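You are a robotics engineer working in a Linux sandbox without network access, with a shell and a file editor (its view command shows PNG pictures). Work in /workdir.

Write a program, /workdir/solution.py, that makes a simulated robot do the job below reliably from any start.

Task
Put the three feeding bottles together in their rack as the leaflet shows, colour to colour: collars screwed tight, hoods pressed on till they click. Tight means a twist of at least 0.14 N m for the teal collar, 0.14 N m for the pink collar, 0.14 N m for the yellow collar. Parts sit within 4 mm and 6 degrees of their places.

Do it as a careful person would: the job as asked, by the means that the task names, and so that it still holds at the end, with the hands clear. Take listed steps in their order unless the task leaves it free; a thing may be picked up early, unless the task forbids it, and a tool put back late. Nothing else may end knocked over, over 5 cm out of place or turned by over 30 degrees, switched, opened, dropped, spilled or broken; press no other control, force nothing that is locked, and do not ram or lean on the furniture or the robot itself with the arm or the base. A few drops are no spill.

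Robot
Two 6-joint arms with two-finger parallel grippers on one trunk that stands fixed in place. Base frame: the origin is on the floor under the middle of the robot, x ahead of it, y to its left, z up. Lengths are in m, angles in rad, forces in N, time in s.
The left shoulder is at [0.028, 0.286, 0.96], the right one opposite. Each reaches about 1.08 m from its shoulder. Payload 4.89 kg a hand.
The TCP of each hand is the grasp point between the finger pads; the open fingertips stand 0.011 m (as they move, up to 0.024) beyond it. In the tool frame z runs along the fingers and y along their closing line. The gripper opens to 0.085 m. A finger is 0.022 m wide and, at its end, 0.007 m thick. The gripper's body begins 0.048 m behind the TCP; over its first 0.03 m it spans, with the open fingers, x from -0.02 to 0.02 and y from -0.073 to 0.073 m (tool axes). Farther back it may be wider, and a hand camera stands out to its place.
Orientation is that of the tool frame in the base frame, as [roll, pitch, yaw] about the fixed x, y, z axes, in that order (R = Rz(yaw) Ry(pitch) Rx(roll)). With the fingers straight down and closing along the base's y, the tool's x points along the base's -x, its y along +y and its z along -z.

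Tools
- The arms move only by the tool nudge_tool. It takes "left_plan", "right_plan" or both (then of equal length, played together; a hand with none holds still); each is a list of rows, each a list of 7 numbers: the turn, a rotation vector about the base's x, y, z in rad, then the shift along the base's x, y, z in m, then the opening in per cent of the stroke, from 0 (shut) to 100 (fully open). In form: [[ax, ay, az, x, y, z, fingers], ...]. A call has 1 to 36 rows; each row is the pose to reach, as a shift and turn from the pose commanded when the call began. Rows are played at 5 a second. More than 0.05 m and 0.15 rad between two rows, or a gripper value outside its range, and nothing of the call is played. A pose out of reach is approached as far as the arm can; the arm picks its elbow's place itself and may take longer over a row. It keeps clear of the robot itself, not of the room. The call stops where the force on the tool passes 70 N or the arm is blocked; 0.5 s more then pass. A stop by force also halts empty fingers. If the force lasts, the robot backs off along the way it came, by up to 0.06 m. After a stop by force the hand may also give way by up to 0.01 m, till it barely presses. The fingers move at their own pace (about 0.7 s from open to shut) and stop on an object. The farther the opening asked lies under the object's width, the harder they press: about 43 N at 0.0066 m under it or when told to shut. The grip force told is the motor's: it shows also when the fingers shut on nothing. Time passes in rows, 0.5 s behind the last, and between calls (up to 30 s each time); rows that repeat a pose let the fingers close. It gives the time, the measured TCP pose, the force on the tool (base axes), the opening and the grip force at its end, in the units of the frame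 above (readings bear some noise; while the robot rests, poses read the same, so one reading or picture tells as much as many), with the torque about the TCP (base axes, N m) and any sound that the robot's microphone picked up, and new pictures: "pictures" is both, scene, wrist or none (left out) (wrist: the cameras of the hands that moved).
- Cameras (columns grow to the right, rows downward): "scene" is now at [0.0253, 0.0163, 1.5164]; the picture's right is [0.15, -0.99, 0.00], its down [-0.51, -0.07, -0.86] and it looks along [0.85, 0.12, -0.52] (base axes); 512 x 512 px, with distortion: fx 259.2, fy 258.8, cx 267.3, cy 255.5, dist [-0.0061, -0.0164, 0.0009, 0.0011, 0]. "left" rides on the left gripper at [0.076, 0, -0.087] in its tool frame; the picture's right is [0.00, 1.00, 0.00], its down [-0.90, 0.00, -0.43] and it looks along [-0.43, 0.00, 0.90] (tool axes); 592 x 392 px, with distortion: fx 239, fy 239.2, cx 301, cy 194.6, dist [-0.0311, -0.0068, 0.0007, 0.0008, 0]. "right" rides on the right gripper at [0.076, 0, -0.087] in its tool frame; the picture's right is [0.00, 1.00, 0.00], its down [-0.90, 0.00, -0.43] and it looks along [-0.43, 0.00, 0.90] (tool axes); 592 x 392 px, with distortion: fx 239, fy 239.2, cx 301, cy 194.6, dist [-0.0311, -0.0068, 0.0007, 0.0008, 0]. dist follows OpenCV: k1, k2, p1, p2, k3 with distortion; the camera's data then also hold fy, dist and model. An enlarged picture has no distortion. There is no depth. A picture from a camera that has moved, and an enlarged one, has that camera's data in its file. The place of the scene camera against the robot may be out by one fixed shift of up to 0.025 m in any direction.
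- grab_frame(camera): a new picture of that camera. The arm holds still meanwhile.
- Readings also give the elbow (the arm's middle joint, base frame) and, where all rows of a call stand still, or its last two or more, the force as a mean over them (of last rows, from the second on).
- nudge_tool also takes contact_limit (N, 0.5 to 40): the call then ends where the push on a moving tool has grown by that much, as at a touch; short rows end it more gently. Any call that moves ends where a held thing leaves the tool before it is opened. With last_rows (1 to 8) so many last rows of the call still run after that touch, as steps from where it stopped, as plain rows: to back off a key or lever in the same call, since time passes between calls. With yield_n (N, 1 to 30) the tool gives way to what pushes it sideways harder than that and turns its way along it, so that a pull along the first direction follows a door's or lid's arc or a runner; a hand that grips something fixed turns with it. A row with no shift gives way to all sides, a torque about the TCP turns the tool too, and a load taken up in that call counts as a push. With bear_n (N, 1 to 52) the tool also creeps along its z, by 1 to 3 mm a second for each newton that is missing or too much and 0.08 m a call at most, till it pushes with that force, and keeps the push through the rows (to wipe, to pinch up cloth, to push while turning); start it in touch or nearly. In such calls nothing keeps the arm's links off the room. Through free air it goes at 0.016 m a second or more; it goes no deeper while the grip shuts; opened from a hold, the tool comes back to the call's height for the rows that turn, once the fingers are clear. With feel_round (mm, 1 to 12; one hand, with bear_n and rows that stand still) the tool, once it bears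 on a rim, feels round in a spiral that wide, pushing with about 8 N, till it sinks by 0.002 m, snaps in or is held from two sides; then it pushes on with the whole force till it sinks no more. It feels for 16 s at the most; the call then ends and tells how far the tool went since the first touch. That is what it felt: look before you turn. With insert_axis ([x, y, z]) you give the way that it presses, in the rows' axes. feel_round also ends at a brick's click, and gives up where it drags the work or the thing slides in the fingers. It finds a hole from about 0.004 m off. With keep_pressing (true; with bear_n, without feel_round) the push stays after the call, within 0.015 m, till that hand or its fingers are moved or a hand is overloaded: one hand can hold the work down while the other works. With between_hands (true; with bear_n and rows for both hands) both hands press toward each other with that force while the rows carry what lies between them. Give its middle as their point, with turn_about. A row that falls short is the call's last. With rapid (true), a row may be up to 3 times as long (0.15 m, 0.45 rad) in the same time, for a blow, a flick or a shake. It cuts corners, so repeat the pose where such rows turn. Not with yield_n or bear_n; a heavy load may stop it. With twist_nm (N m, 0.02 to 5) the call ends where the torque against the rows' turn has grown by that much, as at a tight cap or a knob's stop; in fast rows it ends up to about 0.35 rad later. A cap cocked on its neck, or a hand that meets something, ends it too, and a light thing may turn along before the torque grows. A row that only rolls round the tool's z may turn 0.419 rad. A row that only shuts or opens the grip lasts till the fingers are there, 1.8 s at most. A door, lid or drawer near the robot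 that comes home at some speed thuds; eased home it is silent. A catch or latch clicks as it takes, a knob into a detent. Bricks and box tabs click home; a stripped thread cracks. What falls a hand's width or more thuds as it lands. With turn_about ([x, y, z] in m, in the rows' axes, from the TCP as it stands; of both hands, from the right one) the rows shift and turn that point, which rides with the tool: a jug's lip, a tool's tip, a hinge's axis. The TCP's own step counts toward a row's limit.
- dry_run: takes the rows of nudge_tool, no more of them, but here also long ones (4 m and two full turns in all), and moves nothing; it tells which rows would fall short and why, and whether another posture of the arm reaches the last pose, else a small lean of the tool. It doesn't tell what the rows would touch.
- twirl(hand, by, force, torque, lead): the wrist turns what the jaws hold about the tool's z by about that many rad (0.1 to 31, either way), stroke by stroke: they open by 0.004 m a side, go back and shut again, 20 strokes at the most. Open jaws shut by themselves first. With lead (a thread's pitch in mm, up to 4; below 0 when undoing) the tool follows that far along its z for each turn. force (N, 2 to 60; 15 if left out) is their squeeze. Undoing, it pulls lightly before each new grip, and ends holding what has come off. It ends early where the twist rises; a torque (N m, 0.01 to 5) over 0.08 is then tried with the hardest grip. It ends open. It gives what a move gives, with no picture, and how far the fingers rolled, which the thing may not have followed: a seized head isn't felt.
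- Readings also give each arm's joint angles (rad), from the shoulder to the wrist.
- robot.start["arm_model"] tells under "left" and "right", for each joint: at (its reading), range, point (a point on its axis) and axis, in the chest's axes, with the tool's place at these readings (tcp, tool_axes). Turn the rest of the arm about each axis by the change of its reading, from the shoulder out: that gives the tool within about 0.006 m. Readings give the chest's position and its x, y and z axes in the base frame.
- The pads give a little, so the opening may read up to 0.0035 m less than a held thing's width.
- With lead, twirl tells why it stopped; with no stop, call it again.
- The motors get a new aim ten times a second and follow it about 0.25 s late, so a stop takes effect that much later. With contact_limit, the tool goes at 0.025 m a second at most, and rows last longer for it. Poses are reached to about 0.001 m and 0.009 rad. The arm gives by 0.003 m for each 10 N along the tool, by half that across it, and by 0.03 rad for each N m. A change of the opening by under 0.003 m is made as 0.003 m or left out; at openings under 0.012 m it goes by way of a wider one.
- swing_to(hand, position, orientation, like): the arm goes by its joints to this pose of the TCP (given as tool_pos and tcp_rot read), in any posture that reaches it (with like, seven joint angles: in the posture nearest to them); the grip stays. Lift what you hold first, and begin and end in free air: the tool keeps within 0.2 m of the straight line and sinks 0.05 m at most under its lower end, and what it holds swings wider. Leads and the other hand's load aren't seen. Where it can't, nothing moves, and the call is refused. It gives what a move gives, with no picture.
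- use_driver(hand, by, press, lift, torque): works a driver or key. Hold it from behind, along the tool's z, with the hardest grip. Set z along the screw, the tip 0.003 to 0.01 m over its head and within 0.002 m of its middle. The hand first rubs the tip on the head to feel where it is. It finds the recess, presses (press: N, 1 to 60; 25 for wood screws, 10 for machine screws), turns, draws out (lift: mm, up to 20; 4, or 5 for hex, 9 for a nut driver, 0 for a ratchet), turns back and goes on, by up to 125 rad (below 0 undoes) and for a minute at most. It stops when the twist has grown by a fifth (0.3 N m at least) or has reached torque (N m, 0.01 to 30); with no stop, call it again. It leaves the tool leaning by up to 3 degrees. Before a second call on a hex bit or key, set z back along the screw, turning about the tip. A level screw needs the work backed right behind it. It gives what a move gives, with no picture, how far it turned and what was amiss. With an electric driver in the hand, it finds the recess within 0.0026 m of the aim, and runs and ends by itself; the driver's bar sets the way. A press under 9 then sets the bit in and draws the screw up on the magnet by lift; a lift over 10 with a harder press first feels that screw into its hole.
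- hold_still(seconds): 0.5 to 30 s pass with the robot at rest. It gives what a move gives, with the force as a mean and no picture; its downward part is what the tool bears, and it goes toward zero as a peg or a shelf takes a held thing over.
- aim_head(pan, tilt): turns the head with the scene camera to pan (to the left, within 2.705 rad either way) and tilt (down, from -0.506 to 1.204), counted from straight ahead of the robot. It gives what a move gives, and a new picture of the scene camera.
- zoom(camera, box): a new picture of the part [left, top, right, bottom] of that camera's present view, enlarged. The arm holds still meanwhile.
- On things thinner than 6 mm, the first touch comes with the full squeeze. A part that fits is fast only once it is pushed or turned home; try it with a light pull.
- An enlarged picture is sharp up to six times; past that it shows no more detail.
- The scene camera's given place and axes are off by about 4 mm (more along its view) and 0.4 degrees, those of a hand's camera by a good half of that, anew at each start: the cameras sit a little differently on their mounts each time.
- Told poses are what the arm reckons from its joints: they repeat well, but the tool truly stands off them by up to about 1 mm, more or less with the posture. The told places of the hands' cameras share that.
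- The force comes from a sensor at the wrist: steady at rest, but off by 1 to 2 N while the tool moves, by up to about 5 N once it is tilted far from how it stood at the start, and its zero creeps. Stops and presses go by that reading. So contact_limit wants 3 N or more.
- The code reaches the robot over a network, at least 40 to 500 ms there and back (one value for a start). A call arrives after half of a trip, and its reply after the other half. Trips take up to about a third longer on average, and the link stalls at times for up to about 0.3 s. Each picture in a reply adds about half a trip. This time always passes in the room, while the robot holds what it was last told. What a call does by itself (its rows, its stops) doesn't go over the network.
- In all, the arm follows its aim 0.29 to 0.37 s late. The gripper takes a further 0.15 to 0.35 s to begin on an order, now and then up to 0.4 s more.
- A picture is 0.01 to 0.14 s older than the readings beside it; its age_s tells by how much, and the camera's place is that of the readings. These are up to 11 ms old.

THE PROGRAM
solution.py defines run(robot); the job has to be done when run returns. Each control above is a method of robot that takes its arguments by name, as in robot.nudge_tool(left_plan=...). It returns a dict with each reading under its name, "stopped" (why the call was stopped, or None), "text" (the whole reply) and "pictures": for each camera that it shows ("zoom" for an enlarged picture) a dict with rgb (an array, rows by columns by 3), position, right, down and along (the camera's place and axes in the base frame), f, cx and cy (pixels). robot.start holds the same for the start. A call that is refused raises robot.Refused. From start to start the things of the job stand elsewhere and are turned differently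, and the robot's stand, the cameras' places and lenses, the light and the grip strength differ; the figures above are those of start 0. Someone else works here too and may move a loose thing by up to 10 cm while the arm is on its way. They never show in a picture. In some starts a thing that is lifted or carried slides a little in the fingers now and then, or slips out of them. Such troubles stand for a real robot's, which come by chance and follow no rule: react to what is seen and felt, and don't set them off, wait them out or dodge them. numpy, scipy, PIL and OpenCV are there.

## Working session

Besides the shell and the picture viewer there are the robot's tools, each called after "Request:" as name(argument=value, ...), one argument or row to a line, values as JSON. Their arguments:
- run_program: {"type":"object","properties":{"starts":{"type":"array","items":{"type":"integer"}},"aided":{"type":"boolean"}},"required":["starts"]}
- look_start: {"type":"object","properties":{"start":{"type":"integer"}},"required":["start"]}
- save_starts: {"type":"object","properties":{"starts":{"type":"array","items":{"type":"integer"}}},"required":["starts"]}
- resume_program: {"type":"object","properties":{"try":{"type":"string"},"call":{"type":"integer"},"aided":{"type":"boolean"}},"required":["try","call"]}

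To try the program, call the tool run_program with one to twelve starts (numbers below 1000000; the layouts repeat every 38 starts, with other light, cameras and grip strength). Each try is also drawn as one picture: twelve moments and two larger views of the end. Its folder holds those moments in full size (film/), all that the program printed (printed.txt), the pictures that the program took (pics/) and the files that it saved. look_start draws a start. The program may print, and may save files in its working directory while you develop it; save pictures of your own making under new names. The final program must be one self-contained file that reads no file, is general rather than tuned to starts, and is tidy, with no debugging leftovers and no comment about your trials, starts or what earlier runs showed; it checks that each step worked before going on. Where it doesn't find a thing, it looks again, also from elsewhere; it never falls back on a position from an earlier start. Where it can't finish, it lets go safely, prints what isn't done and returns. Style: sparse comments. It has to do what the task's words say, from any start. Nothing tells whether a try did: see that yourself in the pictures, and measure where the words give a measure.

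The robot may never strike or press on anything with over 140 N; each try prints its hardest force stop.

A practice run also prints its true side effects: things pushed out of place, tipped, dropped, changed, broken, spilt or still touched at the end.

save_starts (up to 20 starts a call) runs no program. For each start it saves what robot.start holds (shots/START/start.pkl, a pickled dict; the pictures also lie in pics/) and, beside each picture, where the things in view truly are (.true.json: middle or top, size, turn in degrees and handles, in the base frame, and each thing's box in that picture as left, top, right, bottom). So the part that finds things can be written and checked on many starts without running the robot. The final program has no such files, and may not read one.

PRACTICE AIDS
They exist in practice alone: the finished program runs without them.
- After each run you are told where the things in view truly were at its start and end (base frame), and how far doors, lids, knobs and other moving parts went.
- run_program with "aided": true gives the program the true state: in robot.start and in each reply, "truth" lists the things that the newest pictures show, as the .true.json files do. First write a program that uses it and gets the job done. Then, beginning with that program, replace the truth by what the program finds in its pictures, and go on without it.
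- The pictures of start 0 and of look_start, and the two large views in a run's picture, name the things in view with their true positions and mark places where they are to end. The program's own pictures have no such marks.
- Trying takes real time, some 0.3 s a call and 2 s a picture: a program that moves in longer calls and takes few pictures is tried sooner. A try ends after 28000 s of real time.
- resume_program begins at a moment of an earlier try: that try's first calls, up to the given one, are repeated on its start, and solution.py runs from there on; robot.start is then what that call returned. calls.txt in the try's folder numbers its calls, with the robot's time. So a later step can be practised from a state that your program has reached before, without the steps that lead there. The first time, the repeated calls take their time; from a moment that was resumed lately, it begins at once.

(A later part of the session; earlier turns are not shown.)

```bash
cd /workdir && cp solution.py x/final_v041.py && sed -n 1,560p solution.py
```

```text
"""Assemble three feeding bottles in their rack.

The left hand does the assembly, the right one hands over what lies out of its reach.
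Parts are found with the hand cameras, by fitting their outlines to the picture's edges.
"""
import itertools
import math
from collections import Counter
from dataclasses import dataclass, field, replace
from functools import partial

import cv2
import numpy as np
from scipy import ndimage, optimize
from scipy.spatial.transform import Rotation

UP = np.array([0.0, 0.0, 1.0])
TABLE = 0.740


class Trouble(Exception):
    """A step did not work out."""


def vec(*values):
    return np.array(values, float)


def unit(v):
    return v / np.maximum(np.linalg.norm(v, axis=-1, keepdims=True), 1e-12)


def turned(rotvec):
    return Rotation.from_rotvec(rotvec).as_matrix()


def rotvec_of(matrix):
    return Rotation.from_matrix(matrix).as_rotvec()


def heading(angle):
    return vec(math.cos(angle), math.sin(angle), 0)


def bearing_of(v):
    return math.atan2(v[1], v[0])


def wrapped(angle):
    return (angle + np.pi) % math.tau - np.pi


def apart(a, b):
    return float(np.linalg.norm(np.asarray(a)[:2] - np.asarray(b)[:2]))


def lean(axes):
    return math.acos(np.clip(axes[2, 2], -1, 1))


# ---------------------------------------------------------------- shapes

def ring(radius, z, step=0.002, centre=(0, 0)):
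    """Points and tangents of a level circle."""
    a = np.linspace(0, 2 * np.pi, max(10, int(2 * np.pi * radius / step)), endpoint=False)
    points = np.c_[centre[0] + radius * np.cos(a), centre[1] + radius * np.sin(a), 0 * a + z]
    return points, np.c_[-np.sin(a), np.cos(a), 0 * a]


class Shape:
    """A turned part, in (radius, height) pairs in mm. Mouths are the radii by which one sees in at its foot and top."""

    def __init__(self, profile, creases, below, skin, rests, mouths=(0, 0), clear=False):
        self.profile, self.creases, self.below, self.skin, self.mouths = (
            np.array(x, float) / 1000 for x in (profile, creases, below, skin, mouths))
        self.rests, self.clear = np.radians(rests), clear
        self.radius, self.height = self.profile.max(0)
        self.levels = np.arange(0.0001, self.height, 0.0005)
        self.radii = self.radius_at(self.levels)

    def radius_at(self, z):
        return np.interp(z, self.profile[:, 1], self.profile[:, 0])

    def poses(self, tilt, step):
        """The foot and axes at each heading, for a part that rests at a tilt with its middle over the origin."""
        count = 1 + int(math.sin(tilt) * max(self.height, 2 * self.radius) * np.pi / step)
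        turns = [turned(math.tau * k / count * UP) @ turned(vec(0, tilt, 0)) for k in range(count)]
        return [(self.rest_height(tilt) * UP - axes[:, 2] * self.height / 2, axes) for axes in turns]

    def rest_height(self, tilt):
        """How high the middle is over a floor that the part touches."""
        return float(((self.profile - (0, self.height / 2)) @ (math.sin(tilt), -math.cos(tilt))).max())

    def sight(self, points, eye):
        """Which points are in plain view, and which lie on the silhouette."""
        ray = unit(eye - points)
        ends = (vec(0, self.height) - points[:, 2:]) / np.where(np.abs(ray[:, 2:]) < 1e-4, 1e-4, ray[:, 2:])
        span = np.clip(ends, -0.05 - self.height, 0.05 + self.height)
        way = span[:, :1] + np.diff(span) * np.linspace(0.002, 0.998, 120)
        line = points[:, None] + way[..., None] * ray[:, None]
        free = np.hypot(line[..., 0], line[..., 1]) > self.radius_at(line[..., 2]) - 0.00015
        end = int(eye[2] > self.height / 2)
        through = np.linalg.norm(points[:, :2] + ends[:, [end]] * ray[:, :2], axis=1) < self.mouths[end]
        through &= self.clear | (np.hypot(points[:, 0], points[:, 1]) < self.mouths.max())
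        return (free | (way < 0.0004)).all(1) | through, free.all(1)

    def contour(self, eye, step=0.002):
        """Points and tangents of the edges that an eye sees, all in the part's frame."""
        sharp = np.vstack([self.creases, self.below[self.below[:, 1] > eye[2]]])
        rim = [ring(r, z, step) for r, z in self.profile if not (sharp == (r, z)).all(1).any()]
        reach, bearing = math.hypot(eye[0], eye[1]), bearing_of(eye)
        spacing = step * np.linalg.norm(eye) / max(reach, 1e-3)
        for (r0, z0), (r1, z1) in zip(self.profile, self.profile[1:]):
            if z1 - z0 < 0.002:
                continue
            cosine = (r0 + (r1 - r0) / (z1 - z0) * (eye[2] - z0)) / max(reach, 1e-6)
            count = int((z1 - z0) / spacing)
            if abs(cosine) < 1 and count:
                share = (np.arange(count) + 0.5) / count
                r, z = r0 + share * (r1 - r0), z0 + share * (z1 - z0)
                for a in (bearing + math.acos(cosine), bearing - math.acos(cosine)):
                    rim.append((np.c_[r * math.cos(a), r * math.sin(a), z],
                                np.tile(heading(a + np.pi / 2), (count, 1))))
        rim = [np.vstack(x) for x in zip(*rim)]
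        creases = [np.vstack(x) for x in zip(*(ring(r, z, step) for r, z in sharp))]
        outer = self.sight(rim[0], eye)[1]
        seen = self.sight(creases[0], eye)[0]
        return tuple(np.vstack([a[outer], b[seen]]) for a, b in zip(rim, creases))


SHAPES = {
    "bottle": Shape([(27, 0), (27, 57), (27.4, 57), (27.4, 70), (27, 70), (27, 74), (22, 80), (21.8, 95)],
                    creases=[(27.4, 57), (27.4, 70), (21.8, 95), (19.6, 95)], below=[(27, 0)],
                    skin=[(27.4, 61), (27.4, 66)], rests=(0, 90, 180), mouths=(0, 19), clear=True),
    "vent": Shape([(15, 0), (19, 20.5), (21.6, 20.5), (21.6, 22.5), (10.6, 22.5), (10.6, 31.5)],
                  creases=[(21.6, 22.5), (10.6, 31.5)], below=[(15, 0), (21.6, 20.5)],
                  skin=[(19, 22.5), (6, 31.5)], rests=(0, 72, 141, 180)),
    "teat": Shape([(21.7, 0), (21.7, 1.8), (16.2, 1.8), (16.1, 12.4), (14.9, 17.2), (11.5, 21.5), (6, 25.5),
                   (5.4, 37.3)], creases=[(21.7, 1.8), (5.4, 37.3)], below=[(21.7, 0), (13, 0)],
                  skin=[(19, 1.8), (12, 21.5), (2, 37.3)], rests=(0, 116)),
    "collar": Shape([(27.3, 0), (27.3, 15.3), (26.5, 16.5), (24.8, 16.5), (24.4, 21.5)],
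                    creases=[(17.1, 21.5), (24.4, 21.5)], below=[(27.3, 0), (23.5, 0)],
                    skin=[(20.5, 21.5)], rests=(0, 90, 180), mouths=(23, 0)),
    "hood": Shape([(27.2, 0), (26.5, 27.2), (22.9, 41.8), (21, 45.3)], creases=[(27.2, 0), (22.9, 41.8)],
                  below=[(24.8, 0)], skin=[], rests=(0, 91, 180), mouths=(np.inf, np.inf), clear=True),
}
# Off the table, a collar's inner edges show through its top.
HELD_COLLAR = Shape([(27.5, 0), (27.5, 15.3), (26.7, 16.5), (25, 16.5), (24.6, 21.5)],
                    creases=[(17.3, 21.5), (24.6, 21.5), (17.3, 16.5), (23.7, 0)], below=[(27.5, 0)],
                    skin=[], rests=(), mouths=(23.8, 17.2))


class Slab:
    """A flat thing with round corners."""

    def __init__(self, half, corner, height):
        self.half, self.corner, self.height = vec(*half), corner, height

    def contour(self, eye, step=0.002):
        points, tangents = ring(self.corner, self.height, 2 * step)
        inner = self.half - self.corner
        points[:, :2] += np.where(points[:, :2] < 0, -inner, inner)
        pieces = [(points, tangents)]
        for axis, side in itertools.product((0, 1), (-1, 1)):
            line = np.tile(vec(0, 0, self.height), (int(inner[axis] / step), 1))
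            line[:, axis] = np.linspace(-inner[axis], inner[axis], len(line))
            line[:, 1 - axis] = side * self.half[1 - axis]
            pieces.append((line, np.tile(np.eye(3)[axis], (len(line), 1))))
        return tuple(np.vstack(x) for x in zip(*pieces))

    def gap(self, points):
        """Level distance from the slab's side, for points in its frame; below 0 inside."""
        over = np.abs(points[..., :2]) - (self.half - self.corner)
        return np.linalg.norm(np.maximum(over, 0), axis=-1) + np.minimum(over.max(-1), 0) - self.corner


class Rack(Slab):
    """Its x runs from the teal hole to the yellow one."""
    holes = {"teal": vec(-0.085, 0, 0), "pink": vec(0, 0, 0), "yellow": vec(0.085, 0, 0)}

    def dots(self, colour):
        return self.holes[colour] + [(0, y, self.height) for y in (-0.0365, 0.0365)]

    def contour(self, eye, step=0.002):
        pieces = [super().contour(eye, step)]
        for colour, hole in self.holes.items():
            pieces.append(ring(0.0281, self.height - 0.0015, 2 * step, hole))
            pieces += [ring(0.0045, self.height, step, dot) for dot in self.dots(colour)]
        return tuple(np.vstack(x) for x in zip(*pieces))


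RACK = Rack((0.128, 0.043), 0.015, 0.028)
TRAY = Slab((0.1207, 0.1333), 0.012, 0.011)
TRAY_FLOOR = 0.004

# Log red and log blue against green, under white light.
TINTS = {"teal": vec(-0.8, -0.02), "pink": vec(0.45, 0.18), "yellow": vec(0.14, -0.9),
         "blue": vec(-0.35, 0.29), "amber": vec(0.19, -0.39), "wood": vec(0.15, -0.27)}
BESIDE_BAND = [(0.027, 0.04), (0.025, 0.078)]
COLOURS = ("teal", "pink", "yellow")
PAINTS = {"bottle": COLOURS, "vent": ("blue",), "teat": ("amber",), "collar": COLOURS, "hood": ()}
KINDS, CODED = tuple(PAINTS), ("bottle", "collar")


def tinted(tints, colour):
    """Which of these tints show a colour, pure or thinned."""
    strength = np.linalg.norm(TINTS[colour])
    along = tints @ TINTS[colour] / strength
    aside = np.abs(tints @ vec(-TINTS[colour][1], TINTS[colour][0])) / strength
    return (along > 0.5 * strength) & (aside < 0.06 + 0.2 * along)


@dataclass(eq=False)
class Part:
    kind: str
    colour: str
    foot: np.ndarray
    axes: np.ndarray = field(default_factory=lambda: np.eye(3))

    @property
    def shape(self):
        return SHAPES[self.kind]

    @property
    def middle(self):
        return self.foot + self.axes[:, 2] * self.shape.height / 2

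    @property
    def tilt(self):
        return lean(self.axes)

    @property
    def spot(self):
        """The place on the floor under its middle."""
        return self.middle - self.shape.rest_height(self.tilt) * UP

    @property
    def top(self):
        return self.middle[2] + self.shape.rest_height(np.pi - self.tilt)

    def hull(self):
        return self.foot + np.vstack([ring(r, z, 0.008)[0] for r, z in self.shape.profile]) @ self.axes.T

    def moved(self, at, axes):
        return Part(self.kind, self.colour, at + axes @ self.foot, axes @ self.axes)

    def gap(self, points):
        """Level distance of points that come down past the part."""
        shape, tilt = self.shape, self.tilt
        if tilt:
            corner = shape.radius * abs(math.cos(tilt))
            shadow = Slab((shape.height / 2 * math.sin(tilt) + corner, shape.radius), corner, 0)
            gap = shadow.gap((points - self.middle) @ turned(bearing_of(self.axes[:, 2]) * UP))
        else:
            widest_above = np.maximum.accumulate(shape.radii[::-1])[::-1]
            radius = np.interp(points[..., 2] - self.foot[2] - 0.004, shape.levels, widest_above)
            gap = np.linalg.norm((points - self.foot)[..., :2], axis=-1) - radius
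        return np.where(points[..., 2] < self.top + 0.004, gap, 1)


@dataclass
class Grip:
    width: float     # of the part, where it is gripped
    shut: float      # the opening asked for
    levels: tuple    # heights over its foot, the best first


@dataclass
class Handling:
    along: Grip      # from its top; the levels are those of the fingertips
    across: Grip     # when it has fallen; the levels are those of the contact
    seat: float      # height of its foot over the table, as it is laid in place
    entry: float     # the way down to there that is made by feel
    short: float     # so far above its seat it may be let go
    rights: float    # let go at this tilt, it still comes to stand


HANDLING = {
    "bottle": Handling(Grip(0.054, 0.049, (0.053,)), Grip(0.054, 0.049, (0.045, 0.063)), 0.006, 0.03, 0.014, 0.1),
    "vent": Handling(Grip(0.021, 0.016, (0.0245,)), Grip(0.0432, 0.038, (0.0215,)), 0.0805, 0.026, 0.006, 0.2),
    "teat": Handling(Grip(0.0324, 0.0285, (0.004,)), Grip(0.0434, 0.039, (0.001,)), 0.1035, 0.018, 0.011, 0.55),
    "collar": Handling(Grip(0.055, 0.049, (0.002, 0.0055, 0.009)), Grip(0.055, 0.049, (0.008,)),
                       0.095, 0.05, 0.003, 0.55),
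    "hood": Handling(Grip(0.054, 0.050, (0.012,)), Grip(0.054, 0.050, (0.016,)), 0.107, 0.042, 0.005, 0.3),
}
SOFT = ("teat", "hood")


# ---------------------------------------------------------------- pictures

def all_round(quality, normals):
    """The mean of the outline points' qualities, taken so that edges of one direction alone count for little."""
    moments = np.stack([normals[:, 0] ** 2, normals[:, 1] ** 2, normals[:, 0] * normals[:, 1]], -1)
    found, full = (m[..., 0] * m[..., 1] - m[..., 2] ** 2 for m in (quality @ moments, moments.sum(0)))
    return np.sqrt(np.maximum(found, 0) / max(full, 100))


class View:
    """A picture with its camera. Mount corrects the camera's told pose, cast its colours."""

    def __init__(self, picture, told, mount, cast):
        self.told, self.cast = told, cast
        self.rgb = np.asarray(picture["rgb"])
        self.size = vec(self.rgb.shape[1], self.rgb.shape[0])
        self.focal = vec(picture["f"], picture.get("fy", picture["f"]))
        self.centre = vec(picture["cx"], picture["cy"])
        self.dist = np.array(picture.get("dist", np.zeros(5)), float)
        self.remount(mount)
        self.hidden = np.zeros(self.rgb.shape[:2], np.uint8)
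        self.log = np.log(self.rgb.astype(np.float32) + 25)
        smooth = cv2.GaussianBlur(self.log, (0, 0), 1.0)
        self.slope = [cv2.Sobel(smooth, cv2.CV_32F, *d, ksize=1) / 2 for d in ((1, 0), (0, 1))]
        self.noise = max(0.002, float(np.percentile(np.linalg.norm(self.slope[0], axis=2), 35)))
        self.maps = None

    def remount(self, mount):
        at, axes = self.told
        self.at, self.axes = at + mount[:3] @ axes, turned(mount[3:]) @ axes

    def coarse(self, point, scale):
        """This picture shrunk to at most so many pixels to the metre at a point."""
        gain = min(1.0, scale / self.scale(point))
        (f, fy), (cx, cy) = self.focal * gain, (self.centre + 0.5) * gain - 0.5
        rgb, hidden = (cv2.resize(x, None, fx=gain, fy=gain, interpolation=cv2.INTER_AREA)
                       for x in (self.rgb, self.hidden))
        view = View(dict(rgb=rgb, f=f, fy=fy, cx=cx, cy=cy, dist=self.dist), (self.at, self.axes), np.zeros(6),
                    self.cast)
        view.hidden = hidden
        return view

    def project(self, points):
        v = (points - self.at) @ self.axes.T
        x, y = (np.clip(v[..., i] / np.maximum(v[..., 2], 1e-3), -2, 2) for i in (0, 1))
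        k1, k2, p1, p2, _ = self.dist
        r2 = x * x + y * y
        gain = 1 + k1 * r2 + k2 * np.minimum(r2, 3) ** 2
        return np.stack([x * gain + 2 * p1 * x * y + p2 * (r2 + 2 * x * x),
                         y * gain + p1 * (r2 + 2 * y * y) + 2 * p2 * x * y], -1) * self.focal + self.centre

    def scale(self, point):
        """Pixels to the metre at a point."""
        return self.focal[0] / max((point - self.at) @ self.axes[2], 1e-3)

    def normals(self, points, tangents):
        d = unit(self.project(points + 1e-4 * tangents) - self.project(points))
        return np.stack([d[..., 1], -d[..., 0]], -1)

    def shows(self, pixels):
        inside = ((pixels > 1) & (pixels < self.size - 2)).all(-1)
        u, v = np.moveaxis(np.clip(np.rint(pixels), 0, self.size - 1).astype(int), -1, 0)
        return inside & (self.hidden[v, u] == 0)

    def hide(self, points, margin=0.001):
        """Mark the hull of these points as something in the way."""
        hull = cv2.convexHull(np.rint(self.project(points)).astype(np.int32))
        cv2.fillConvexPoly(self.hidden, hull, 1)
        cv2.polylines(self.hidden, [hull], True, 1, int(np.clip(2 * margin * self.scale(points.mean(0)), 1, 60)))
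        self.maps = None

    @staticmethod
    def sample(image, pixels):
        grid = np.asarray(pixels, np.float32).reshape(-1, pixels.shape[-2], 2)
        values = cv2.remap(image, grid, None, cv2.INTER_LINEAR, borderMode=cv2.BORDER_REPLICATE)
        return values.reshape(pixels.shape[:-1] + image.shape[2:])

    def edgeness(self, across, along):
        return across ** 2 / (across ** 2 + 3 * along ** 2 + (3 * self.noise) ** 2)

    def edge_maps(self):
        """How much each pixel looks like an edge, for eight directions."""
        if self.maps is None:
            slopes = [np.linalg.norm(self.slope[0] * math.cos(a) + self.slope[1] * math.sin(a), axis=2)
                      for a in np.arange(8) * np.pi / 8]
            self.maps = np.array([self.edgeness(slopes[i], slopes[i - 4]) for i in range(8)])
            self.maps[:, self.hidden > 0] = 0.3
            self.maps[:, [0, -1]] = self.maps[:, :, [0, -1]] = 0.3
        return self.maps

    def support(self, pixels, normals):
        """The edgeness of each of many placings of one outline."""
        turn = np.rint(np.arctan2(normals[..., 1], normals[..., 0]) * 8 / np.pi).astype(int) % 8
        u, v = np.moveaxis(np.clip(np.rint(pixels), 0, self.size - 1).astype(int), -1, 0)
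        return all_round(self.edge_maps()[turn, v, u], normals)

    def edges_near(self, pixels, normals, span):
        """The best edge across each outline point: its offset in pixels and its edgeness."""
        offsets = np.arange(-span, span + 0.25, 0.5)
        line = pixels[:, None] + offsets[:, None] * normals[:, None]
        gx, gy = (self.sample(s, line) for s in self.slope)
        nx, ny = normals[:, None, :1], normals[:, None, 1:]
        across, along = np.linalg.norm(gx * nx + gy * ny, axis=-1), np.linalg.norm(gx * ny - gy * nx, axis=-1)
        quality = self.edgeness(across, along)
        peak = (across >= np.roll(across, 1, 1)) & (across >= np.roll(across, -1, 1))
        peak[:, [0, -1]] = False
        merit = peak * quality * across ** 0.25 * np.exp(-(offsets / span) ** 2)
        best, rows = np.clip(merit.argmax(1), 1, len(offsets) - 2), np.arange(len(pixels))
        a, b, c = (across[rows, best + k] for k in (-1, 0, 1))
        shift = np.clip((a - c) / np.minimum(a - 2 * b + c, -1e-9) / 4, -0.25, 0.25)
        return offsets[best] + shift, (quality * peak)[rows, best] * self.shows(pixels)

    def tints(self, points):
        log = self.sample(self.log, self.project(points))
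        red, blue = (log[..., channel] - log[..., 1] - cast for channel, cast in zip((0, 2), self.cast))
        # Where red is burnt out, a warm colour is redder than it reads.
        red = np.where(log[..., 0] > math.log(275), np.maximum(red, np.minimum(-0.5 * blue, 0.15)), red)
        return np.stack([red, blue], -1)

    def paint(self, kind, feet, axes=np.eye(3)):
        """For each colour that a part may have, how well it shows if the part is at these feet."""
        def shares(rings):
            points = np.vstack([ring(r, z, 0.005)[0] for r, z in rings])
            seen = (unit(eye - points)[:, :2] * unit(points[:, :2])).sum(1) > 0.1 if kind == "bottle" else True
            points = feet[..., None, :] + points @ axes.T
            tints, shown = self.tints(points), seen & self.shows(self.project(points))
            return np.array([(tinted(tints, c) & shown).sum(-1) for c in PAINTS[kind]]) / np.maximum(shown.sum(-1), 1)

        if not PAINTS[kind]:
            return {}
        eye = (self.at - feet.reshape(-1, 3).mean(0)) @ axes
        return dict(zip(PAINTS[kind], shares(SHAPES[kind].skin) - (shares(BESIDE_BAND) if kind == "bottle" else 0)))


@dataclass(eq=False)
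class Fit:
    foot: np.ndarray
    axes: np.ndarray
    score: float
    shown: float
    points: np.ndarray
    pixels: np.ndarray
    normals: np.ndarray
    weights: np.ndarray


def fit_outline(view, shape, foot, axes, slack, span=0.0015, frame=np.eye(3)):
    """Pull an outline onto the edges. Slack: how far each shift and turn in the frame may go (0 holds it)."""
    slack, change = np.asarray(slack, float), np.zeros(6)
    scale, pivot = view.scale(foot), shape.height / 2

    def pose(d):
        new = turned(frame @ d[3:]) @ axes
        return foot + frame @ d[:3] + pivot * (axes[:, 2] - new[:, 2]), new

    def placed(points, d):
        at, new = pose(d)
        return at + points @ new.T

    for width in (span, span, span * 0.7, span * 0.5, span * 0.4):
        at, new = pose(change)
        points, tangents = shape.contour(np.linalg.solve(new, view.at - at), 0.0015)
        pixels = view.project(placed(points, change))
        normals = view.normals(placed(points, change), tangents @ new.T)
        reach = max(2.0, round(width * scale))
        offset, quality = view.edges_near(pixels, normals, reach)
        motion = np.stack([((view.project(placed(points, change + d)) - pixels) * normals).sum(1)
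                           for d in np.diag(slack) * 0.01], 1) / 0.01
        sigma, step = max(0.6, reach / 4), np.zeros(6)
        for _ in range(5):
            weights = quality / (1 + ((offset - motion @ step) / sigma) ** 2) ** 2
            weighted = motion.T * weights / (8 * sigma ** 2)
            step = np.linalg.solve(weighted @ motion + np.eye(6), weighted @ offset - change / np.maximum(slack, 1e-9))
        change = change + step * slack
    shown = view.shows(pixels)
    close = np.abs(offset - motion @ step) < max(1.0, 0.0005 * scale)
    score = all_round((quality * close)[shown], normals[shown])
    return Fit(*pose(change), float(score), float(shown.mean()), points, pixels + offset[:, None] * normals,
               normals, weights)


def best_shifts(view, shape, foot, axes, shifts, step=0.003):
    """Edge support of an outline at each of many small shifts."""
    points, tangents = shape.contour(np.linalg.solve(axes, view.at - foot), step)
    points = foot + points @ axes.T
    return view.support(view.project(points + shifts[:, None]), view.normals(points, tangents @ axes.T))


def grid(reach, step):
    line = np.arange(-reach, reach + step / 2, step)
    return np.array([(x, y, 0) for x in line for y in line])


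def painted(view, kind, feet, axes=np.eye(3)):
    """A factor that favours the places where a part's colour shows."""
    shares = list(view.paint(kind, feet, axes).values())
    return np.clip(0.4 + np.max(shares, 0), 0.4, 1) if shares else 1.0


def fit_standing(view, shape, foot, reach, depth=0.0):
    """Fit an upright part that stands within reach of foot, and within depth of its level."""
    ray = (view.at - foot) / (view.at - foot)[2]
    shifts = grid(reach, max(0.0006, 1.2 / view.scale(foot)))
    shifts = np.vstack([shifts + z * ray for z in np.arange(-depth, depth + 0.001, 0.002)])
    foot = foot + shifts[best_shifts(view, shape, foot, np.eye(3), shifts).argmax()]
    return fit_outline(view, shape, foot, np.eye(3), (0.003, 0.003, 0.001 + depth / 4, 0, 0, 0))


def fit_leaning(view, shape, foot, axes, reach):
    """Fit a part that is not upright and whose pose is roughly known."""
    rough, shifts, options = view.coarse(foot, 1500), grid(reach, 0.0008), []
    for angle in np.arange(-0.12, 0.13, 0.03):
        new = turned(angle * UP) @ axes
        start = foot + (axes - new)[:, 2] * shape.height / 2
        merits = best_shifts(rough, shape, start, new, shifts, 0.002)
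        options.append((merits.max(), start + shifts[merits.argmax()], new))
    _, foot, axes = max(options, key=lambda option: option[0])
    slack = (0.002, 0.002, 0.001, 0.04, 0.04, 0.04)
    fit = fit_outline(rough, shape, foot, axes, slack, 0.002)
    return fit_outline(view, shape, fit.foot, fit.axes, slack, 0.0012)


def fit_lying(view, kind, spot, reach, tilts):
    """Fit a part that lies at one of these tilts and any heading, with its middle within reach of a spot."""
    shape, fits = SHAPES[kind], []
    step = shape.radius / 14
    rough, shifts = view.coarse(spot, 1.2 / step), grid(reach, step)
    for tilt in tilts:
        options = []
        for foot, axes in shape.poses(tilt, 2 * step):
            feet = spot + foot + shifts
            merits = best_shifts(rough, shape, spot + foot, axes, shifts, 0.004) * painted(rough, kind, feet, axes)
            options.append((merits.max(), feet[merits.argmax()], axes))
        for _ in range(3):
            if options:
                _, foot, axes = max(options, key=lambda option: option[0])
                fits.append(fit_leaning(view, shape, foot, axes, 0.004))
                options = [option for option in options if option[2][:, 2] @ axes[:, 2] < 0.95]
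    return max(fits, key=lambda fit: fit.score * painted(view, kind, fit.foot, fit.axes))


def fit_held(view, part, hand, pivot, squash):
    """Fit a part that may have slid, or swung about the closing line, between the fingers."""
    shape, caution = (HELD_COLLAR, (5, 2, 0.3)) if part.kind == "collar" else (part.shape, (25, 2, 0.6))
    squash = hand @ np.diag([1, squash, 1]) @ hand.T
    steps = np.array(list(itertools.product(np.arange(-7, 8), np.arange(-9.1, 26, 0.7)))) / 1000
    shifts, odds = steps @ [hand[:, 0], -UP], np.abs(steps) @ caution[:2]
    options = []
    for pitch in np.radians(np.arange(-30, 31, 3)):
        turn = turned(pitch * hand[:, 1])
        foot, axes = pivot + turn @ (part.foot - pivot), squash @ turn @ part.axes
        doubt = odds + caution[2] * abs(pitch)
        merits = best_shifts(view, shape, foot, axes, shifts) - doubt
        options.append((merits.max(), doubt[merits.argmax()], foot + shifts[merits.argmax()], axes))
    fits = [(fit_outline(view, shape, foot, axes, (0.0005, 0.0007, 0.0005, 0, 0.008, 0), frame=hand), doubt)
            for _, doubt, foot, axes in sorted(options, key=lambda option: -option[0])[:3]]
    fit = max(fits, key=lambda pair: pair[0].score - pair[1])[0]
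    fit.axes = np.linalg.solve(squash, fit.axes)
    return fit


def solve_mount(sightings, mount, level):
    """The camera correction that makes several fits of one part agree, and how far they still miss."""
    def misses(x):
        out = [x[:6] / vec(0.003, 0.003, 0.003, 0.004, 0.004, 0.004), [(x[8] - level) / 0.0005]]
        for view, fit in sightings:
            view.remount(x[:6])
            miss = ((view.project(x[6:] + fit.points) - fit.pixels) * fit.normals).sum(1) / view.scale(fit.foot)
            out.append(miss * np.sqrt(fit.weights / fit.weights.sum()) / 0.0001)
        return np.concatenate(out)

    start = np.r_[mount, np.mean([fit.foot for _, fit in sightings], 0)]
```

```bash
cd /workdir && sed -n 560,1120p solution.py
```

```text
    start = np.r_[mount, np.mean([fit.foot for _, fit in sightings], 0)]
    best = optimize.least_squares(misses, start, x_scale=0.001)
    return best.x[:6], 0.0001 * math.sqrt((best.fun[7:] ** 2).sum() / len(sightings))


# ---------------------------------------------------------------- searching the table

CELL = 0.003
FIELD = np.stack(np.broadcast_arrays(np.arange(0.42, 1.1, CELL)[:, None], np.arange(-0.6, 1.0, CELL), TABLE), -1)


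def cells_of(points):
    return tuple(np.clip(np.rint((points - FIELD[0, 0])[..., :2] / CELL), 0, vec(*FIELD.shape[:2]) - 1).astype(int).T)


def peaks(merit, width, least):
    cells = np.argwhere((merit == ndimage.maximum_filter(merit, width)) & (merit > least))
    return sorted(map(tuple, cells), key=lambda cell: -merit[cell])


def colour_cast(view):
    """The camera's cast, taking the warmer half of what it sees on the table for wood."""
    shown = view.shows(view.project(FIELD))
    tints = view.tints(FIELD)[shown] + view.cast
    return np.median(tints[tints[:, 1] < np.percentile(tints[:, 1], 45)], 0) - TINTS["wood"]


def likely_spots(view, kind, least, tilts=(0,), colours=COLOURS, region=True):
    """Where in a wide picture parts of one kind may rest at these tilts: spots and merits, the likeliest first."""
    shape, merit = SHAPES[kind], np.zeros(FIELD.shape[:2])
    middles = FIELD + shape.rest_height(tilts[0]) * UP
    worth, tints = view.shows(view.project(middles)) & region, view.tints(middles)
    if PAINTS[kind]:
        stained = np.any([tinted(tints, c) for c in (colours if kind in CODED else PAINTS[kind])], 0) & worth
        worth &= ndimage.maximum_filter(stained, 25)
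    poses = [pose for tilt in tilts for pose in shape.poses(tilt, 0.005)]
    for i, j in itertools.product(*(range(0, n, 16) for n in merit.shape)):
        tile = np.s_[i:i + 16, j:j + 16]
        for foot, axes in poses if worth[tile].any() else ():
            feet = FIELD[tile] + 0.003 * UP + foot
            middle = feet.mean((0, 1))
            support = best_shifts(view, shape, middle, axes, (feet - middle).reshape(-1, 3), 0.005)
            support = support.reshape(feet.shape[:2]) * worth[tile] * painted(view, kind, feet, axes)
            merit[tile] = np.maximum(merit[tile], support)
    return [(FIELD[p], merit[p]) for p in peaks(merit, 15, least)]


def bare_wood(view, height=0.0):
    """Which cells of the field show wood, and which show at all."""
    cells = FIELD + height * UP
    shown = view.shows(view.project(cells))
    return shown & (np.linalg.norm(view.tints(cells) - TINTS["wood"], axis=-1) < 0.11), shown


def likely_slabs(mask, slab, count):
    """Where a map of the field holds a patch of the slab's size: feet, headings and merits, the best first."""
    line = np.arange(-68, 69) * CELL
    around = np.stack(np.broadcast_arrays(line[:, None], line, 0), -1)
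    angles, merits = np.arange(0, np.pi, np.pi / 90), []
    for angle in angles:
        gap = slab.gap(around @ turned(angle * UP))
        inner, outer = (gap < 0) & (gap > -0.012), (gap > 0) & (gap < 0.012)
        kernel = inner / inner.sum() - outer / outer.sum()
        merits.append(cv2.filter2D(mask.astype(np.float32), -1, kernel.astype(np.float32)))
    merit, best = np.max(merits, 0), np.argmax(merits, 0)
    return [(FIELD[p], angles[best[p]], merit[p]) for p in peaks(merit, 51, 0.3)[:count]]


def likely_racks(view):
    wood, _ = bare_wood(view)
    top = FIELD + RACK.height * UP
    light = view.sample(view.log, view.project(top))[..., 1]
    white = (np.linalg.norm(view.tints(top), axis=-1) < 0.1) & (light > np.median(light[wood]) - 0.05)
    return likely_slabs(np.where(view.shows(view.project(top)), white, 0.3), RACK, 2)


def fit_slab(view, slab, foot, angle, reach):
    shifts = grid(reach, 0.0015)
    turns = angle + np.arange(-reach, reach + 1e-6, 0.0015) / 0.15
    merits = np.array([best_shifts(view, slab, foot, turned(a * UP), shifts) for a in turns])
    i, j = np.unravel_index(merits.argmax(), merits.shape)
    return fit_outline(view, slab, foot + shifts[j], turned(turns[i] * UP), (0.003, 0.003, 0.0005, 0, 0, 0.03), 0.002)


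def fit_rack(view, foot, angle, reach, dots):
    """The rack's fit near a guess, turned as its dots tell; None unless so many of them show."""
    fit = fit_slab(view, RACK, foot, angle, reach)
    ways = [fit.axes, turned(np.pi * UP) @ fit.axes]
    votes = [0, 0]
    for (way, axes), colour in itertools.product(enumerate(ways), COLOURS):
        spots = fit.foot + RACK.dots(colour) @ axes.T
        votes[way] += (tinted(view.tints(spots), colour) & view.shows(view.project(spots))).sum()
    fit.axes = ways[int(np.argmax(votes))]
    return fit if max(votes) >= dots and fit.score > 0.4 else None


# ---------------------------------------------------------------- the arms

STROKE = 0.085
# Along a finger: distance from its tip, thickness, half width.
FINGER = [(0, 0.007, 0.011), (0.005, 0.008, 0.011), (0.01, 0.009, 0.011), (0.02, 0.011, 0.011), (0.03, 0.013, 0.011),
          (0.04, 0.022, 0.015), (0.05, 0.031, 0.02), (0.06, 0.031, 0.02)]


def tool_axes(bearing, tilt=0.0):
    """Fingers down and leaning toward the bearing; the camera rides on the other side."""
    return turned(bearing * UP) @ turned(vec(0, -tilt, 0)) @ np.diag([-1.0, 1, -1])


def fingertip(opening):
    """How far the fingertips stand beyond the TCP."""
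    return math.sqrt(0.0575 ** 2 - (opening / 2 - 0.0056) ** 2) - 0.033


def finger_points(opening, side, sections=FINGER):
    return np.array([(x * half, side * (opening / 2 + y * thick), fingertip(opening) - back)
                     for back, thick, half in sections for x in (-1, -0.5, 0, 0.5, 1) for y in (0, 1)])


def hand_points(opening):
    """Points on the outside of the hand and its camera, in the tool frame."""
    palm = list(itertools.product((-0.02, 0, 0.02), np.linspace(-0.065, 0.065, 7), (-0.048, -0.078)))
    camera = list(itertools.product((0.05, 0.075, 0.1), (-0.025, 0, 0.025), (-0.072, -0.11)))
    wrist = [ring(0.045, z, 0.02)[0] for z in (-0.085, -0.12, -0.16)]
    return np.vstack([finger_points(opening, -1), finger_points(opening, 1), palm, camera, *wrist])


class Arm:
    def __init__(self, robot, readings, side):
        self.robot, self.readings, self.side = robot, readings, side
        self.model = {key: np.array(value) for key, value in robot.start["arm_model"][side].items()}
        self.chest = np.array(readings["chest position"])
        self.root = self.chest + self.model["point"][0]
        self.lens = picture = robot.start["pictures"][side]
        at, axes = self.pose
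        self.eye = (picture["position"] - at) @ axes
        self.eye_axes = np.array([picture[key] for key in ("right", "down", "along")]) @ axes
        self.mount, self.cast, self.calibrated = np.zeros(6), np.zeros(2), False
        self.opening = min(self.width, STROKE)
        self.load, self.grip, self.sounds = None, None, ""

    def call(self, control, **arguments):
        try:
            reply = getattr(self.robot, control)(**arguments)
        except self.robot.Refused as refusal:
            raise Trouble(f"{control} was refused: {refusal}") from None
        self.readings.update(reply)
        self.sounds += str(reply.get("heard") or "")
        return reply

    def read(self, name):
        return np.array(self.readings[f"{self.side}_{name}"])

    @property
    def pose(self):
        return self.read("tool_pos"), Rotation.from_euler("xyz", self.read("tcp_rot")).as_matrix()

    @property
    def width(self):
        return float(self.read("grip_width"))

    def outward(self, point):
        return bearing_of(point - self.root)

    def swing(self, at, axes):
        """How far the hand is turned from facing outward."""
        return wrapped(bearing_of(axes[:, 1]) - np.pi / 2 - self.outward(at))

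    def chain(self, joints):
        """The tool's pose at these joint angles, and each joint's point and axis."""
        turn, shift, points, axes = np.eye(3), self.chest, [], []
        for point, axis, angle in zip(self.model["point"], self.model["axis"], joints - self.model["at"]):
            points.append(turn @ point + shift)
            axes.append(turn @ axis)
            turn = turn @ cv2.Rodrigues(axis * angle)[0]
            shift = points[-1] - turn @ point
        return turn @ self.model["tcp"] + shift, turn @ self.model["tool_axes"].T, np.array(points), np.array(axes)

    def wrist(self, at, axes, margin=0.008):
        """Where the wrist's joints are at a pose; None if that is out of reach."""
        goal, joints = at + margin * heading(self.outward(at)), self.model["at"].copy()
        for _ in range(30):
            tcp, now, points, spins = self.chain(joints)
            error = np.r_[goal - tcp, 0.3 * cv2.Rodrigues(axes @ now.T)[0].ravel()]
            if np.linalg.norm(error) < 0.0005:
                return points[4:]
            jacobian = np.vstack([np.cross(spins, tcp - points).T, 0.3 * spins.T])
            step = np.linalg.solve(jacobian.T @ jacobian + 1e-4 * np.eye(len(joints)), jacobian.T @ error)
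            joints = np.clip(joints + step * min(1, 0.4 / np.abs(step).max()), *self.model["range"].T)
        return None

    def reaches(self, at, axes, margin=0.008):
        return self.wrist(at, axes, margin) is not None

    def move(self, *poses, step=0.04, turn=0.12, rest=1, **options):
        """Go in straight lines through these poses, or just points; gives the last reply."""
        start = at, axes = self.pose
        rows = []
        for pose in poses:
            to, to_axes = pose if isinstance(pose, tuple) else (pose, axes)
            spin = rotvec_of(to_axes @ axes.T)
            count = max(1, math.ceil(np.linalg.norm(to - at) / step), math.ceil(np.linalg.norm(spin) / turn))
            rows += [(at + (to - at) * s, turned(spin * s) @ axes) for s in np.arange(1, count + 1) / count]
            at, axes = to, to_axes
        rows += [(at, axes)] * rest
        for first in range(0, len(rows), 36):
            batch = rows[first:first + 36]
            plan = [np.r_[rotvec_of(r @ start[1].T), p - start[0], 100 * self.opening / STROKE].tolist()
                    for p, r in batch]
            reply = self.call("nudge_tool", **{f"{self.side}_plan": plan}, **options)
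            if reply["stopped"]:
                break
            start = batch[-1]
        return reply

    def loosened(self, stopped):
        """Whether a move was stopped for a lost load, though none is lost."""
        alarm = "left the tool" in (stopped or "")
        if alarm and self.load:
            self.check_load()
        return alarm

    def glide(self, pose, **options):
        """A move through free air, made good if it ends off its goal."""
        goal = pose if isinstance(pose, tuple) else (pose, self.pose[1])
        for _ in range(4):
            stopped = self.move(goal, **options)["stopped"]
            if stopped and not self.loosened(stopped):
                raise Trouble(f"the {self.side} arm was stopped: {stopped}")
            miss = np.linalg.norm(self.pose[0] - goal[0])
            if miss < 0.0015:
                return
        if miss > 0.005:
            raise Trouble(f"the {self.side} arm fell short")

    def feel(self, point, force=4.0):
        """Go toward a point until something is touched; gives the way that is left."""
        left = np.inf
        for _ in range(4):
            stopped = self.move(point, step=0.003, rest=0, contact_limit=force)["stopped"]
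            if self.loosened(stopped):
                continue
            before, left = left, float(np.linalg.norm(self.pose[0] - point))
            # The sensor's noise can pass for a touch, so a touch counts once it repeats.
            if not stopped or left < 0.002 or before - left < 0.001:
                break
        return float(np.linalg.norm(self.pose[0] - point))

    def jaws(self, opening):
        self.opening = min(opening, STROKE)
        if self.move(rest=2)["stopped"]:
            self.move(rest=2)

    def camera(self):
        at, axes = self.pose
        return at + axes @ self.eye, self.eye_axes @ axes.T

    def view(self, picture):
        view = View(picture, self.camera(), self.mount, self.cast)
        at, axes = self.pose
        for side in (-1, 1):
            pad, knuckle = (finger_points(self.width, side, part) for part in (FINGER[:5], FINGER[4:]))
            view.hide(at + pad @ axes.T)
            view.hide(at + np.vstack([knuckle, [(0.02, side * y, -0.06) for y in (0.01, 0.075)]]) @ axes.T)
        view.hide(at + np.array(list(itertools.product((-0.02, 0.02), (-0.03, 0.03), (-0.052, -0.06)))) @ axes.T)
        return view

    def picture(self):
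        return self.view(self.call("grab_frame", camera=self.side)["pictures"][self.side])

    def zoom(self, points, margin=0.01):
        """An enlarged picture that takes in these points."""
        eye, axes = self.camera()
        rays = (np.asarray(points) - eye) @ axes.T
        pixels = rays[:, :2] / rays[:, 2:] * self.lens["f"] + (self.lens["cx"], self.lens["cy"])
        size = vec(*self.lens["rgb"].shape[1::-1])
        extent = np.ptp(pixels, axis=0) + 2 * margin * self.lens["f"] / rays[:, 2].mean()
        extent = size * np.clip((extent / size).max(), 1 / 6, 1)
        corner = np.clip((pixels.min(0) + pixels.max(0) - extent) / 2, 0, size - extent)
        box = [int(x) for x in np.r_[corner, corner + extent]]
        return self.view(self.call("zoom", camera=self.side, box=box)["pictures"]["zoom"])

    def grips(self):
        return self.read("finger_force") > (0.7 if self.load.kind in SOFT else 7)

    def check_load(self):
        """See how the load sits in the fingers; gives how far its foot is from where it was thought to be."""
        if not self.grips():
            self.move(rest=3)
        at, axes = self.pose
        part = self.load.moved(at, axes)
        view = self.zoom(np.vstack([part.hull() + 0.004 * UP, part.hull() - 0.02 * UP]), 0.006)
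        squash = min(1, self.width / self.grip.width) if part.kind in SOFT else 1
        fit = fit_held(view, part, axes, at + axes[:, 2] * (fingertip(self.width) - 0.006), squash)
        slid = float(np.linalg.norm(fit.foot - part.foot))
        if fit.score > 0.42 and (self.grips() or slid < 0.004):
            self.load = Part(part.kind, part.colour, (fit.foot - at) @ axes, axes.T @ fit.axes)
            return slid
        if not self.grips():
            self.load = None
            raise Trouble(f"the {part.kind} slipped out of the fingers")
        return 0.0


# ---------------------------------------------------------------- what is known of the table

GOOD_FIT = {"bottle": 0.42, "vent": 0.65, "teat": 0.62, "collar": 0.55, "hood": 0.48}
GOOD_TILTED_FIT = {"bottle": 0.38, "vent": 0.45, "teat": 0.48, "collar": 0.47, "hood": 0.45}
SEATED_FIT, SQUARE_COLLAR_FIT = 0.6, 0.72
UPRIGHT_ENOUGH = 0.6
STATIONS = [[("right", 0.82, -0.17), ("left", 0.82, 0.52), ("left", 0.82, 0.22)],
            [("right", 0.68, -0.3), ("right", 0.8, 0.0), ("left", 0.68, 0.65), ("left", 0.66, 0.15),
             ("left", 0.88, 0.38)]]


@dataclass
class Sighting:
    part: Part
    view: View
    fit: Fit


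def oddity(tilt):
    """What counts against a fit at a tilt: a slight lean is rare, and easily mistaken."""
    return 0 if not tilt else 0.15 if tilt < UPRIGHT_ENOUGH else 0.05


class Scene:
    def __init__(self, robot):
        readings = dict(robot.start)
        self.arms = self.left, self.right = [Arm(robot, readings, side) for side in ("left", "right")]
        self.loose, self.trays, self.rack = [], [], None
        self.stacks, self.fastened = {colour: [] for colour in COLOURS}, set()
        self.room = np.zeros(FIELD.shape[:2])

    def standing(self):
        return self.loose + [part for stack in self.stacks.values() for part in stack]

    def missing(self, kind):
        """The colours, in number at least, of which no part of this kind is accounted for."""
        known = [part.colour for part in self.standing() + [arm.load for arm in self.arms if arm.load]
                 if part.kind == kind]
        return [c for c in COLOURS if c not in known] if kind in CODED else COLOURS[len(known):]

    def hole(self, colour):
        return self.rack.foot + self.rack.axes @ RACK.holes[colour]

    def off_rack(self, points):
        return RACK.gap((points - self.rack.foot) @ self.rack.axes)

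    def off_trays(self, points):
        return np.min([TRAY.gap((points - tray.foot) @ tray.axes) for tray in self.trays]
                      + [np.ones(np.shape(points)[:-1])], 0)

    def floor(self, point):
        return vec(point[0], point[1], TABLE + TRAY_FLOOR * (self.off_trays(point) < 0))

    def clearance(self, points, skip=()):
        """The least gap that these points keep from anything on their way straight down."""
        heights, lowest = points[:, 2] - TABLE, points[points[:, 2].argmin()]
        if lowest[2] < self.floor(lowest)[2] + 0.001:
            return -0.02
        gaps = [part.gap(points) for part in self.standing() if part not in skip]
        gaps.append(np.where(heights < TRAY.height + 0.0015, np.abs(self.off_trays(points) + 0.0005) - 0.0025, 1))
        gaps.append(np.where(heights < RACK.height + 0.0015, self.off_rack(points), 1))
        return float(np.min(gaps))

    def headroom(self, arm, at, axes):
        """How far the hand must rise from a pose to pass over everything, with more to spare while a part is lost."""
        tallest = max([part.top for part in self.standing()] + [TABLE + 0.102])
        spare = 0.028 if arm.load else 0.05 if any(self.missing(kind) for kind in KINDS) else 0.02
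        points = np.vstack([hand_points(arm.opening)] + ([arm.load.hull()] if arm.load else []))
        return max(0.0, tallest + spare - (at + points @ axes.T)[:, 2].min())

    def rise(self, arm):
        at, axes = arm.pose
        way = self.headroom(arm, at, axes)
        if way > 0.002:
            arm.glide(at + way * UP, step=0.02, rest=0)

    def carry(self, arm, at, axes):
        """Go to a pose up in the air, without turning the wrist the wrong way round."""
        (now, now_axes), swing = arm.pose, arm.swing(*arm.pose)
        if abs(swing - arm.swing(at, axes)) > 2.4:
            arm.glide(((now + at) / 2, turned(-swing * UP) @ now_axes), step=0.03, rest=0)
        arm.glide((at, axes), step=0.03)

    def park(self, arm):
        place = vec(0.52, math.copysign(0.44, arm.root[1]), TABLE + 0.31)
        if np.linalg.norm(arm.pose[0] - place) > 0.02:
            self.rise(arm)
            self.carry(arm, place, tool_axes(0))

    def travel(self, arm, at, axes, opening=None):
        """Go over everything and down to a pose; the fingers take a new opening only up there."""
        self.park(self.right if arm is self.left else self.left)
        self.rise(arm)
        arm.opening = arm.opening if opening is None else opening
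        way = self.headroom(arm, at, axes)
        self.carry(arm, at + way * UP, axes)
        if way > 0.001 and arm.feel(at) > 0.004:
            raise Trouble(f"something is in the way of the {arm.side} hand")

    def look_pose(self, arm, point, swing=0.0, tilt=0.0, distance=0.23, slant=0.14):
        """A pose from which the camera sees a point beside the fingers and their load."""
        for tilt in np.arange(tilt, 0.9, 0.1):
            axes = tool_axes(arm.outward(point) + swing, tilt)
            ray = axes @ unit(vec(-slant, 0, 1))
            at = point - distance * ray - axes @ arm.eye
            at = at + ray * self.headroom(arm, at, axes) / ray[2]
            if arm.reaches(at, axes):
                return at, axes
        return None

    def look_at(self, arm, point, slant=0.14):
        pose = self.look_pose(arm, point, slant=slant)
        if pose is None:
            raise Trouble(f"the {arm.side} camera can't get near enough")
        self.travel(arm, *pose, None if arm.load else STROKE)

    def close_up(self, arm, points, margin=0.012, skip=()):
        """An enlarged picture of some points, with what stands before them masked."""
        view = arm.zoom(points, margin)
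        depth = np.linalg.norm(points.mean(0) - view.at)
        for part in self.standing() + ([arm.load.moved(*arm.pose)] if arm.load else []):
            if part not in skip and np.linalg.norm(part.middle - view.at) < depth + 0.005:
                view.hide(part.hull())
        return view

    def inspect(self, arm, guess, reach=0.012, skip=(), near=False, depth=0.0, tilts=()):
        """What an enlarged picture shows of a part near a guess, or near it at other tilts; None if nothing.

        Near: the part is known to be there, and the fingers may hide some of it.
        """
        kind, shape = guess.kind, guess.shape
        view = self.close_up(arm, guess.hull(), reach + 0.008 * (len(tilts) > 0), skip)
        fits = [fit_leaning(view, shape, guess.foot, guess.axes, min(reach, 0.012))] if guess.tilt else []
        if len(tilts) or not guess.tilt:
            fits.append(fit_standing(view, shape, guess.spot, reach, depth if arm.calibrated else 0.01))
        if len(tilts):
            fits.append(fit_lying(view, kind, guess.spot, reach, tilts))
        fit = max(fits, key=lambda fit: fit.score * painted(view, kind, fit.foot, fit.axes) - oddity(lean(fit.axes)))
        shares = view.paint(kind, fit.foot, fit.axes)
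        colour = max(shares, key=shares.get, default=None)
        least = (GOOD_TILTED_FIT if lean(fit.axes) else GOOD_FIT)[kind] * (0.8 if near else 1)
        good = fit.score > least and fit.shown > (0.35 if near else 0.5)
        if colour and not (near and (kind == "bottle" or lean(fit.axes))):
            good = good and shares[colour] > (0.3 if kind == "bottle" else 0.4 if lean(fit.axes) else 0.5)
        return Sighting(Part(kind, colour, fit.foot, fit.axes), view, fit) if good else None

    def settled(self, part):
        """A seen part, with an upright one set exactly on the floor that it stands on."""
        if not part.tilt and part.foot[2] < TABLE + 0.016 and not (self.rack and self.off_rack(part.foot) < 0):
            part.foot = self.floor(part.foot)
        return part

    def calibrate(self, arm, wide):
        """Learn how the camera sits on the hand, by looking at one part from several sides."""
        options = [(kind, self.floor(foot)) for kind in ("vent", "collar", "teat")
                   for foot, _ in likely_spots(wide, kind, 0.7)]
        for kind, foot in sorted(options, key=lambda option: apart(option[1], arm.root))[:3]:
            sightings = []
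            for angles in ((0, 0), (1.3, 0), (-1.3, 0), (0, 0.45, 0.3)):
                pose = self.look_pose(arm, foot + 0.015 * UP, *angles)
                if pose:
                    self.travel(arm, *pose)
                    seen = self.inspect(arm, Part(kind, None, foot))
                    if not seen:
                        break
                    foot = self.floor(seen.part.foot)
                    sightings.append((seen.view, seen.fit))
            if len(sightings) < 3:
                continue
            mount, _ = solve_mount(sightings, arm.mount, foot[2])
            sightings = [(view, fit_standing(view, SHAPES[kind], foot, 0.008, 0.002)) for view, _ in sightings]
            mount, miss = solve_mount(sightings, mount, foot[2])
            if miss < 0.0005:
                arm.mount, arm.calibrated = mount, True
                return

    def set_rack(self, fit):
        """Take a new pose of the rack, and with it of what stands in it."""
        before = {colour: self.hole(colour) for colour in COLOURS if self.stacks[colour]}
        self.rack = fit
        for colour, hole in before.items():
            if apart(hole, self.hole(colour)) > 0.002:
                for part in self.stacks[colour]:
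                    part.foot[:2] = self.hole(colour)[:2]

    def find_trays(self, wide):
        wood, shown = bare_wood(wide, TRAY.height)
        for foot, angle, merit in likely_slabs(np.where(shown, ~wood, 0.5), TRAY, 3):
            fit = fit_slab(wide, TRAY, foot, angle, 0.003)
            if merit > 0.6 and fit.shown > 0.6:
                rivals = [tray for tray in self.trays if apart(tray.foot, foot) < 0.2]
                if all(apart(tray.foot, wide.at) > apart(fit.foot, wide.at) - 0.1 for tray in rivals):
                    self.trays = [tray for tray in self.trays if tray not in rivals] + [fit]

    def find_rack(self, arm, wide):
        """Look where the picture suggests, then where the rack was last seen."""
        guesses = [(foot, angle) for foot, angle, _ in likely_racks(wide)]
        guesses += [(self.rack.foot, bearing_of(self.rack.axes[:, 0]))] if self.rack else []
        for foot, angle in guesses:
            view = arm.zoom(foot + RACK.contour(None)[0] @ turned(angle * UP).T)
            fit = fit_rack(view, foot, angle, 0.009, 3)
            if fit and fit.shown > 0.6:
                self.set_rack(fit)
                return True
        return False

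    def taken(self, spot, kind, reach):
        """Whether a loose part is known near a spot. A hood, told by its outline alone, yields to other kinds."""
        return any(apart(part.middle, spot) < reach and (part.kind != "hood" or kind == "hood") for part in self.loose)

    def enter(self, seen):
        """Count a seen part among the loose ones, if it is one that is missing."""
        if not seen:
            return False
        part, missing = self.settled(seen.part), self.missing(seen.part.kind)
        if self.taken(part.middle, part.kind, 0.025) or not (part.colour in missing if part.kind in CODED else missing):
            return False
        self.loose = [other for other in self.loose if apart(part.middle, other.middle) > 0.025] + [part]
        return True

    def find_upright(self, arm, wide):
        for kind in ("collar", "vent", "teat", "bottle", "hood"):
            misses = 0
            for foot, _ in likely_spots(wide, kind, 0.24 if kind == "bottle" else 0.4) if self.missing(kind) else ():
                taken = self.taken(foot, kind, 0.035) or self.rack and self.off_rack(foot) < 0.01
                if self.missing(kind) and misses < 5 and not taken:
                    misses += not self.enter(self.inspect(arm, Part(kind, None, self.floor(foot))))

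    def survey(self):
        """Find the rack, the trays and the upright loose parts anew; gives the wide pictures."""
        self.loose, rack_seen, wides = [], False, []
        votes = np.zeros(FIELD.shape[:2])
        for stations in STATIONS:
            for side, x, y in stations:
                arm = getattr(self, side)
                pose = vec(x, y, TABLE + 0.31), tool_axes(0, 0.15 * (x > 0.85))
                self.travel(arm, *pose, None if arm.load else STROKE)
                wide = arm.picture()
                if not arm.calibrated:
                    arm.cast = wide.cast = colour_cast(wide)
                    self.find_trays(wide)
                    self.calibrate(arm, wide)
                    self.travel(arm, *pose)
                    wide = arm.picture()
                self.find_trays(wide)
                if arm is self.left and (not rack_seen or apart(self.rack.foot, wide.at) < 0.2):
                    rack_seen = self.find_rack(arm, wide) or rack_seen
                self.find_upright(arm, wide)
                wood, shown = bare_wood(wide)
                votes += 2 * wood - shown * 1.0
                wides.append(wide)
            if rack_seen and not any(self.missing(kind) for kind in KINDS):
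                break
        self.room = ndimage.distance_transform_edt(ndimage.median_filter(votes, 3) > 0) * CELL
        if not rack_seen:
            raise Trouble("the rack is not in sight")
        return wides
```

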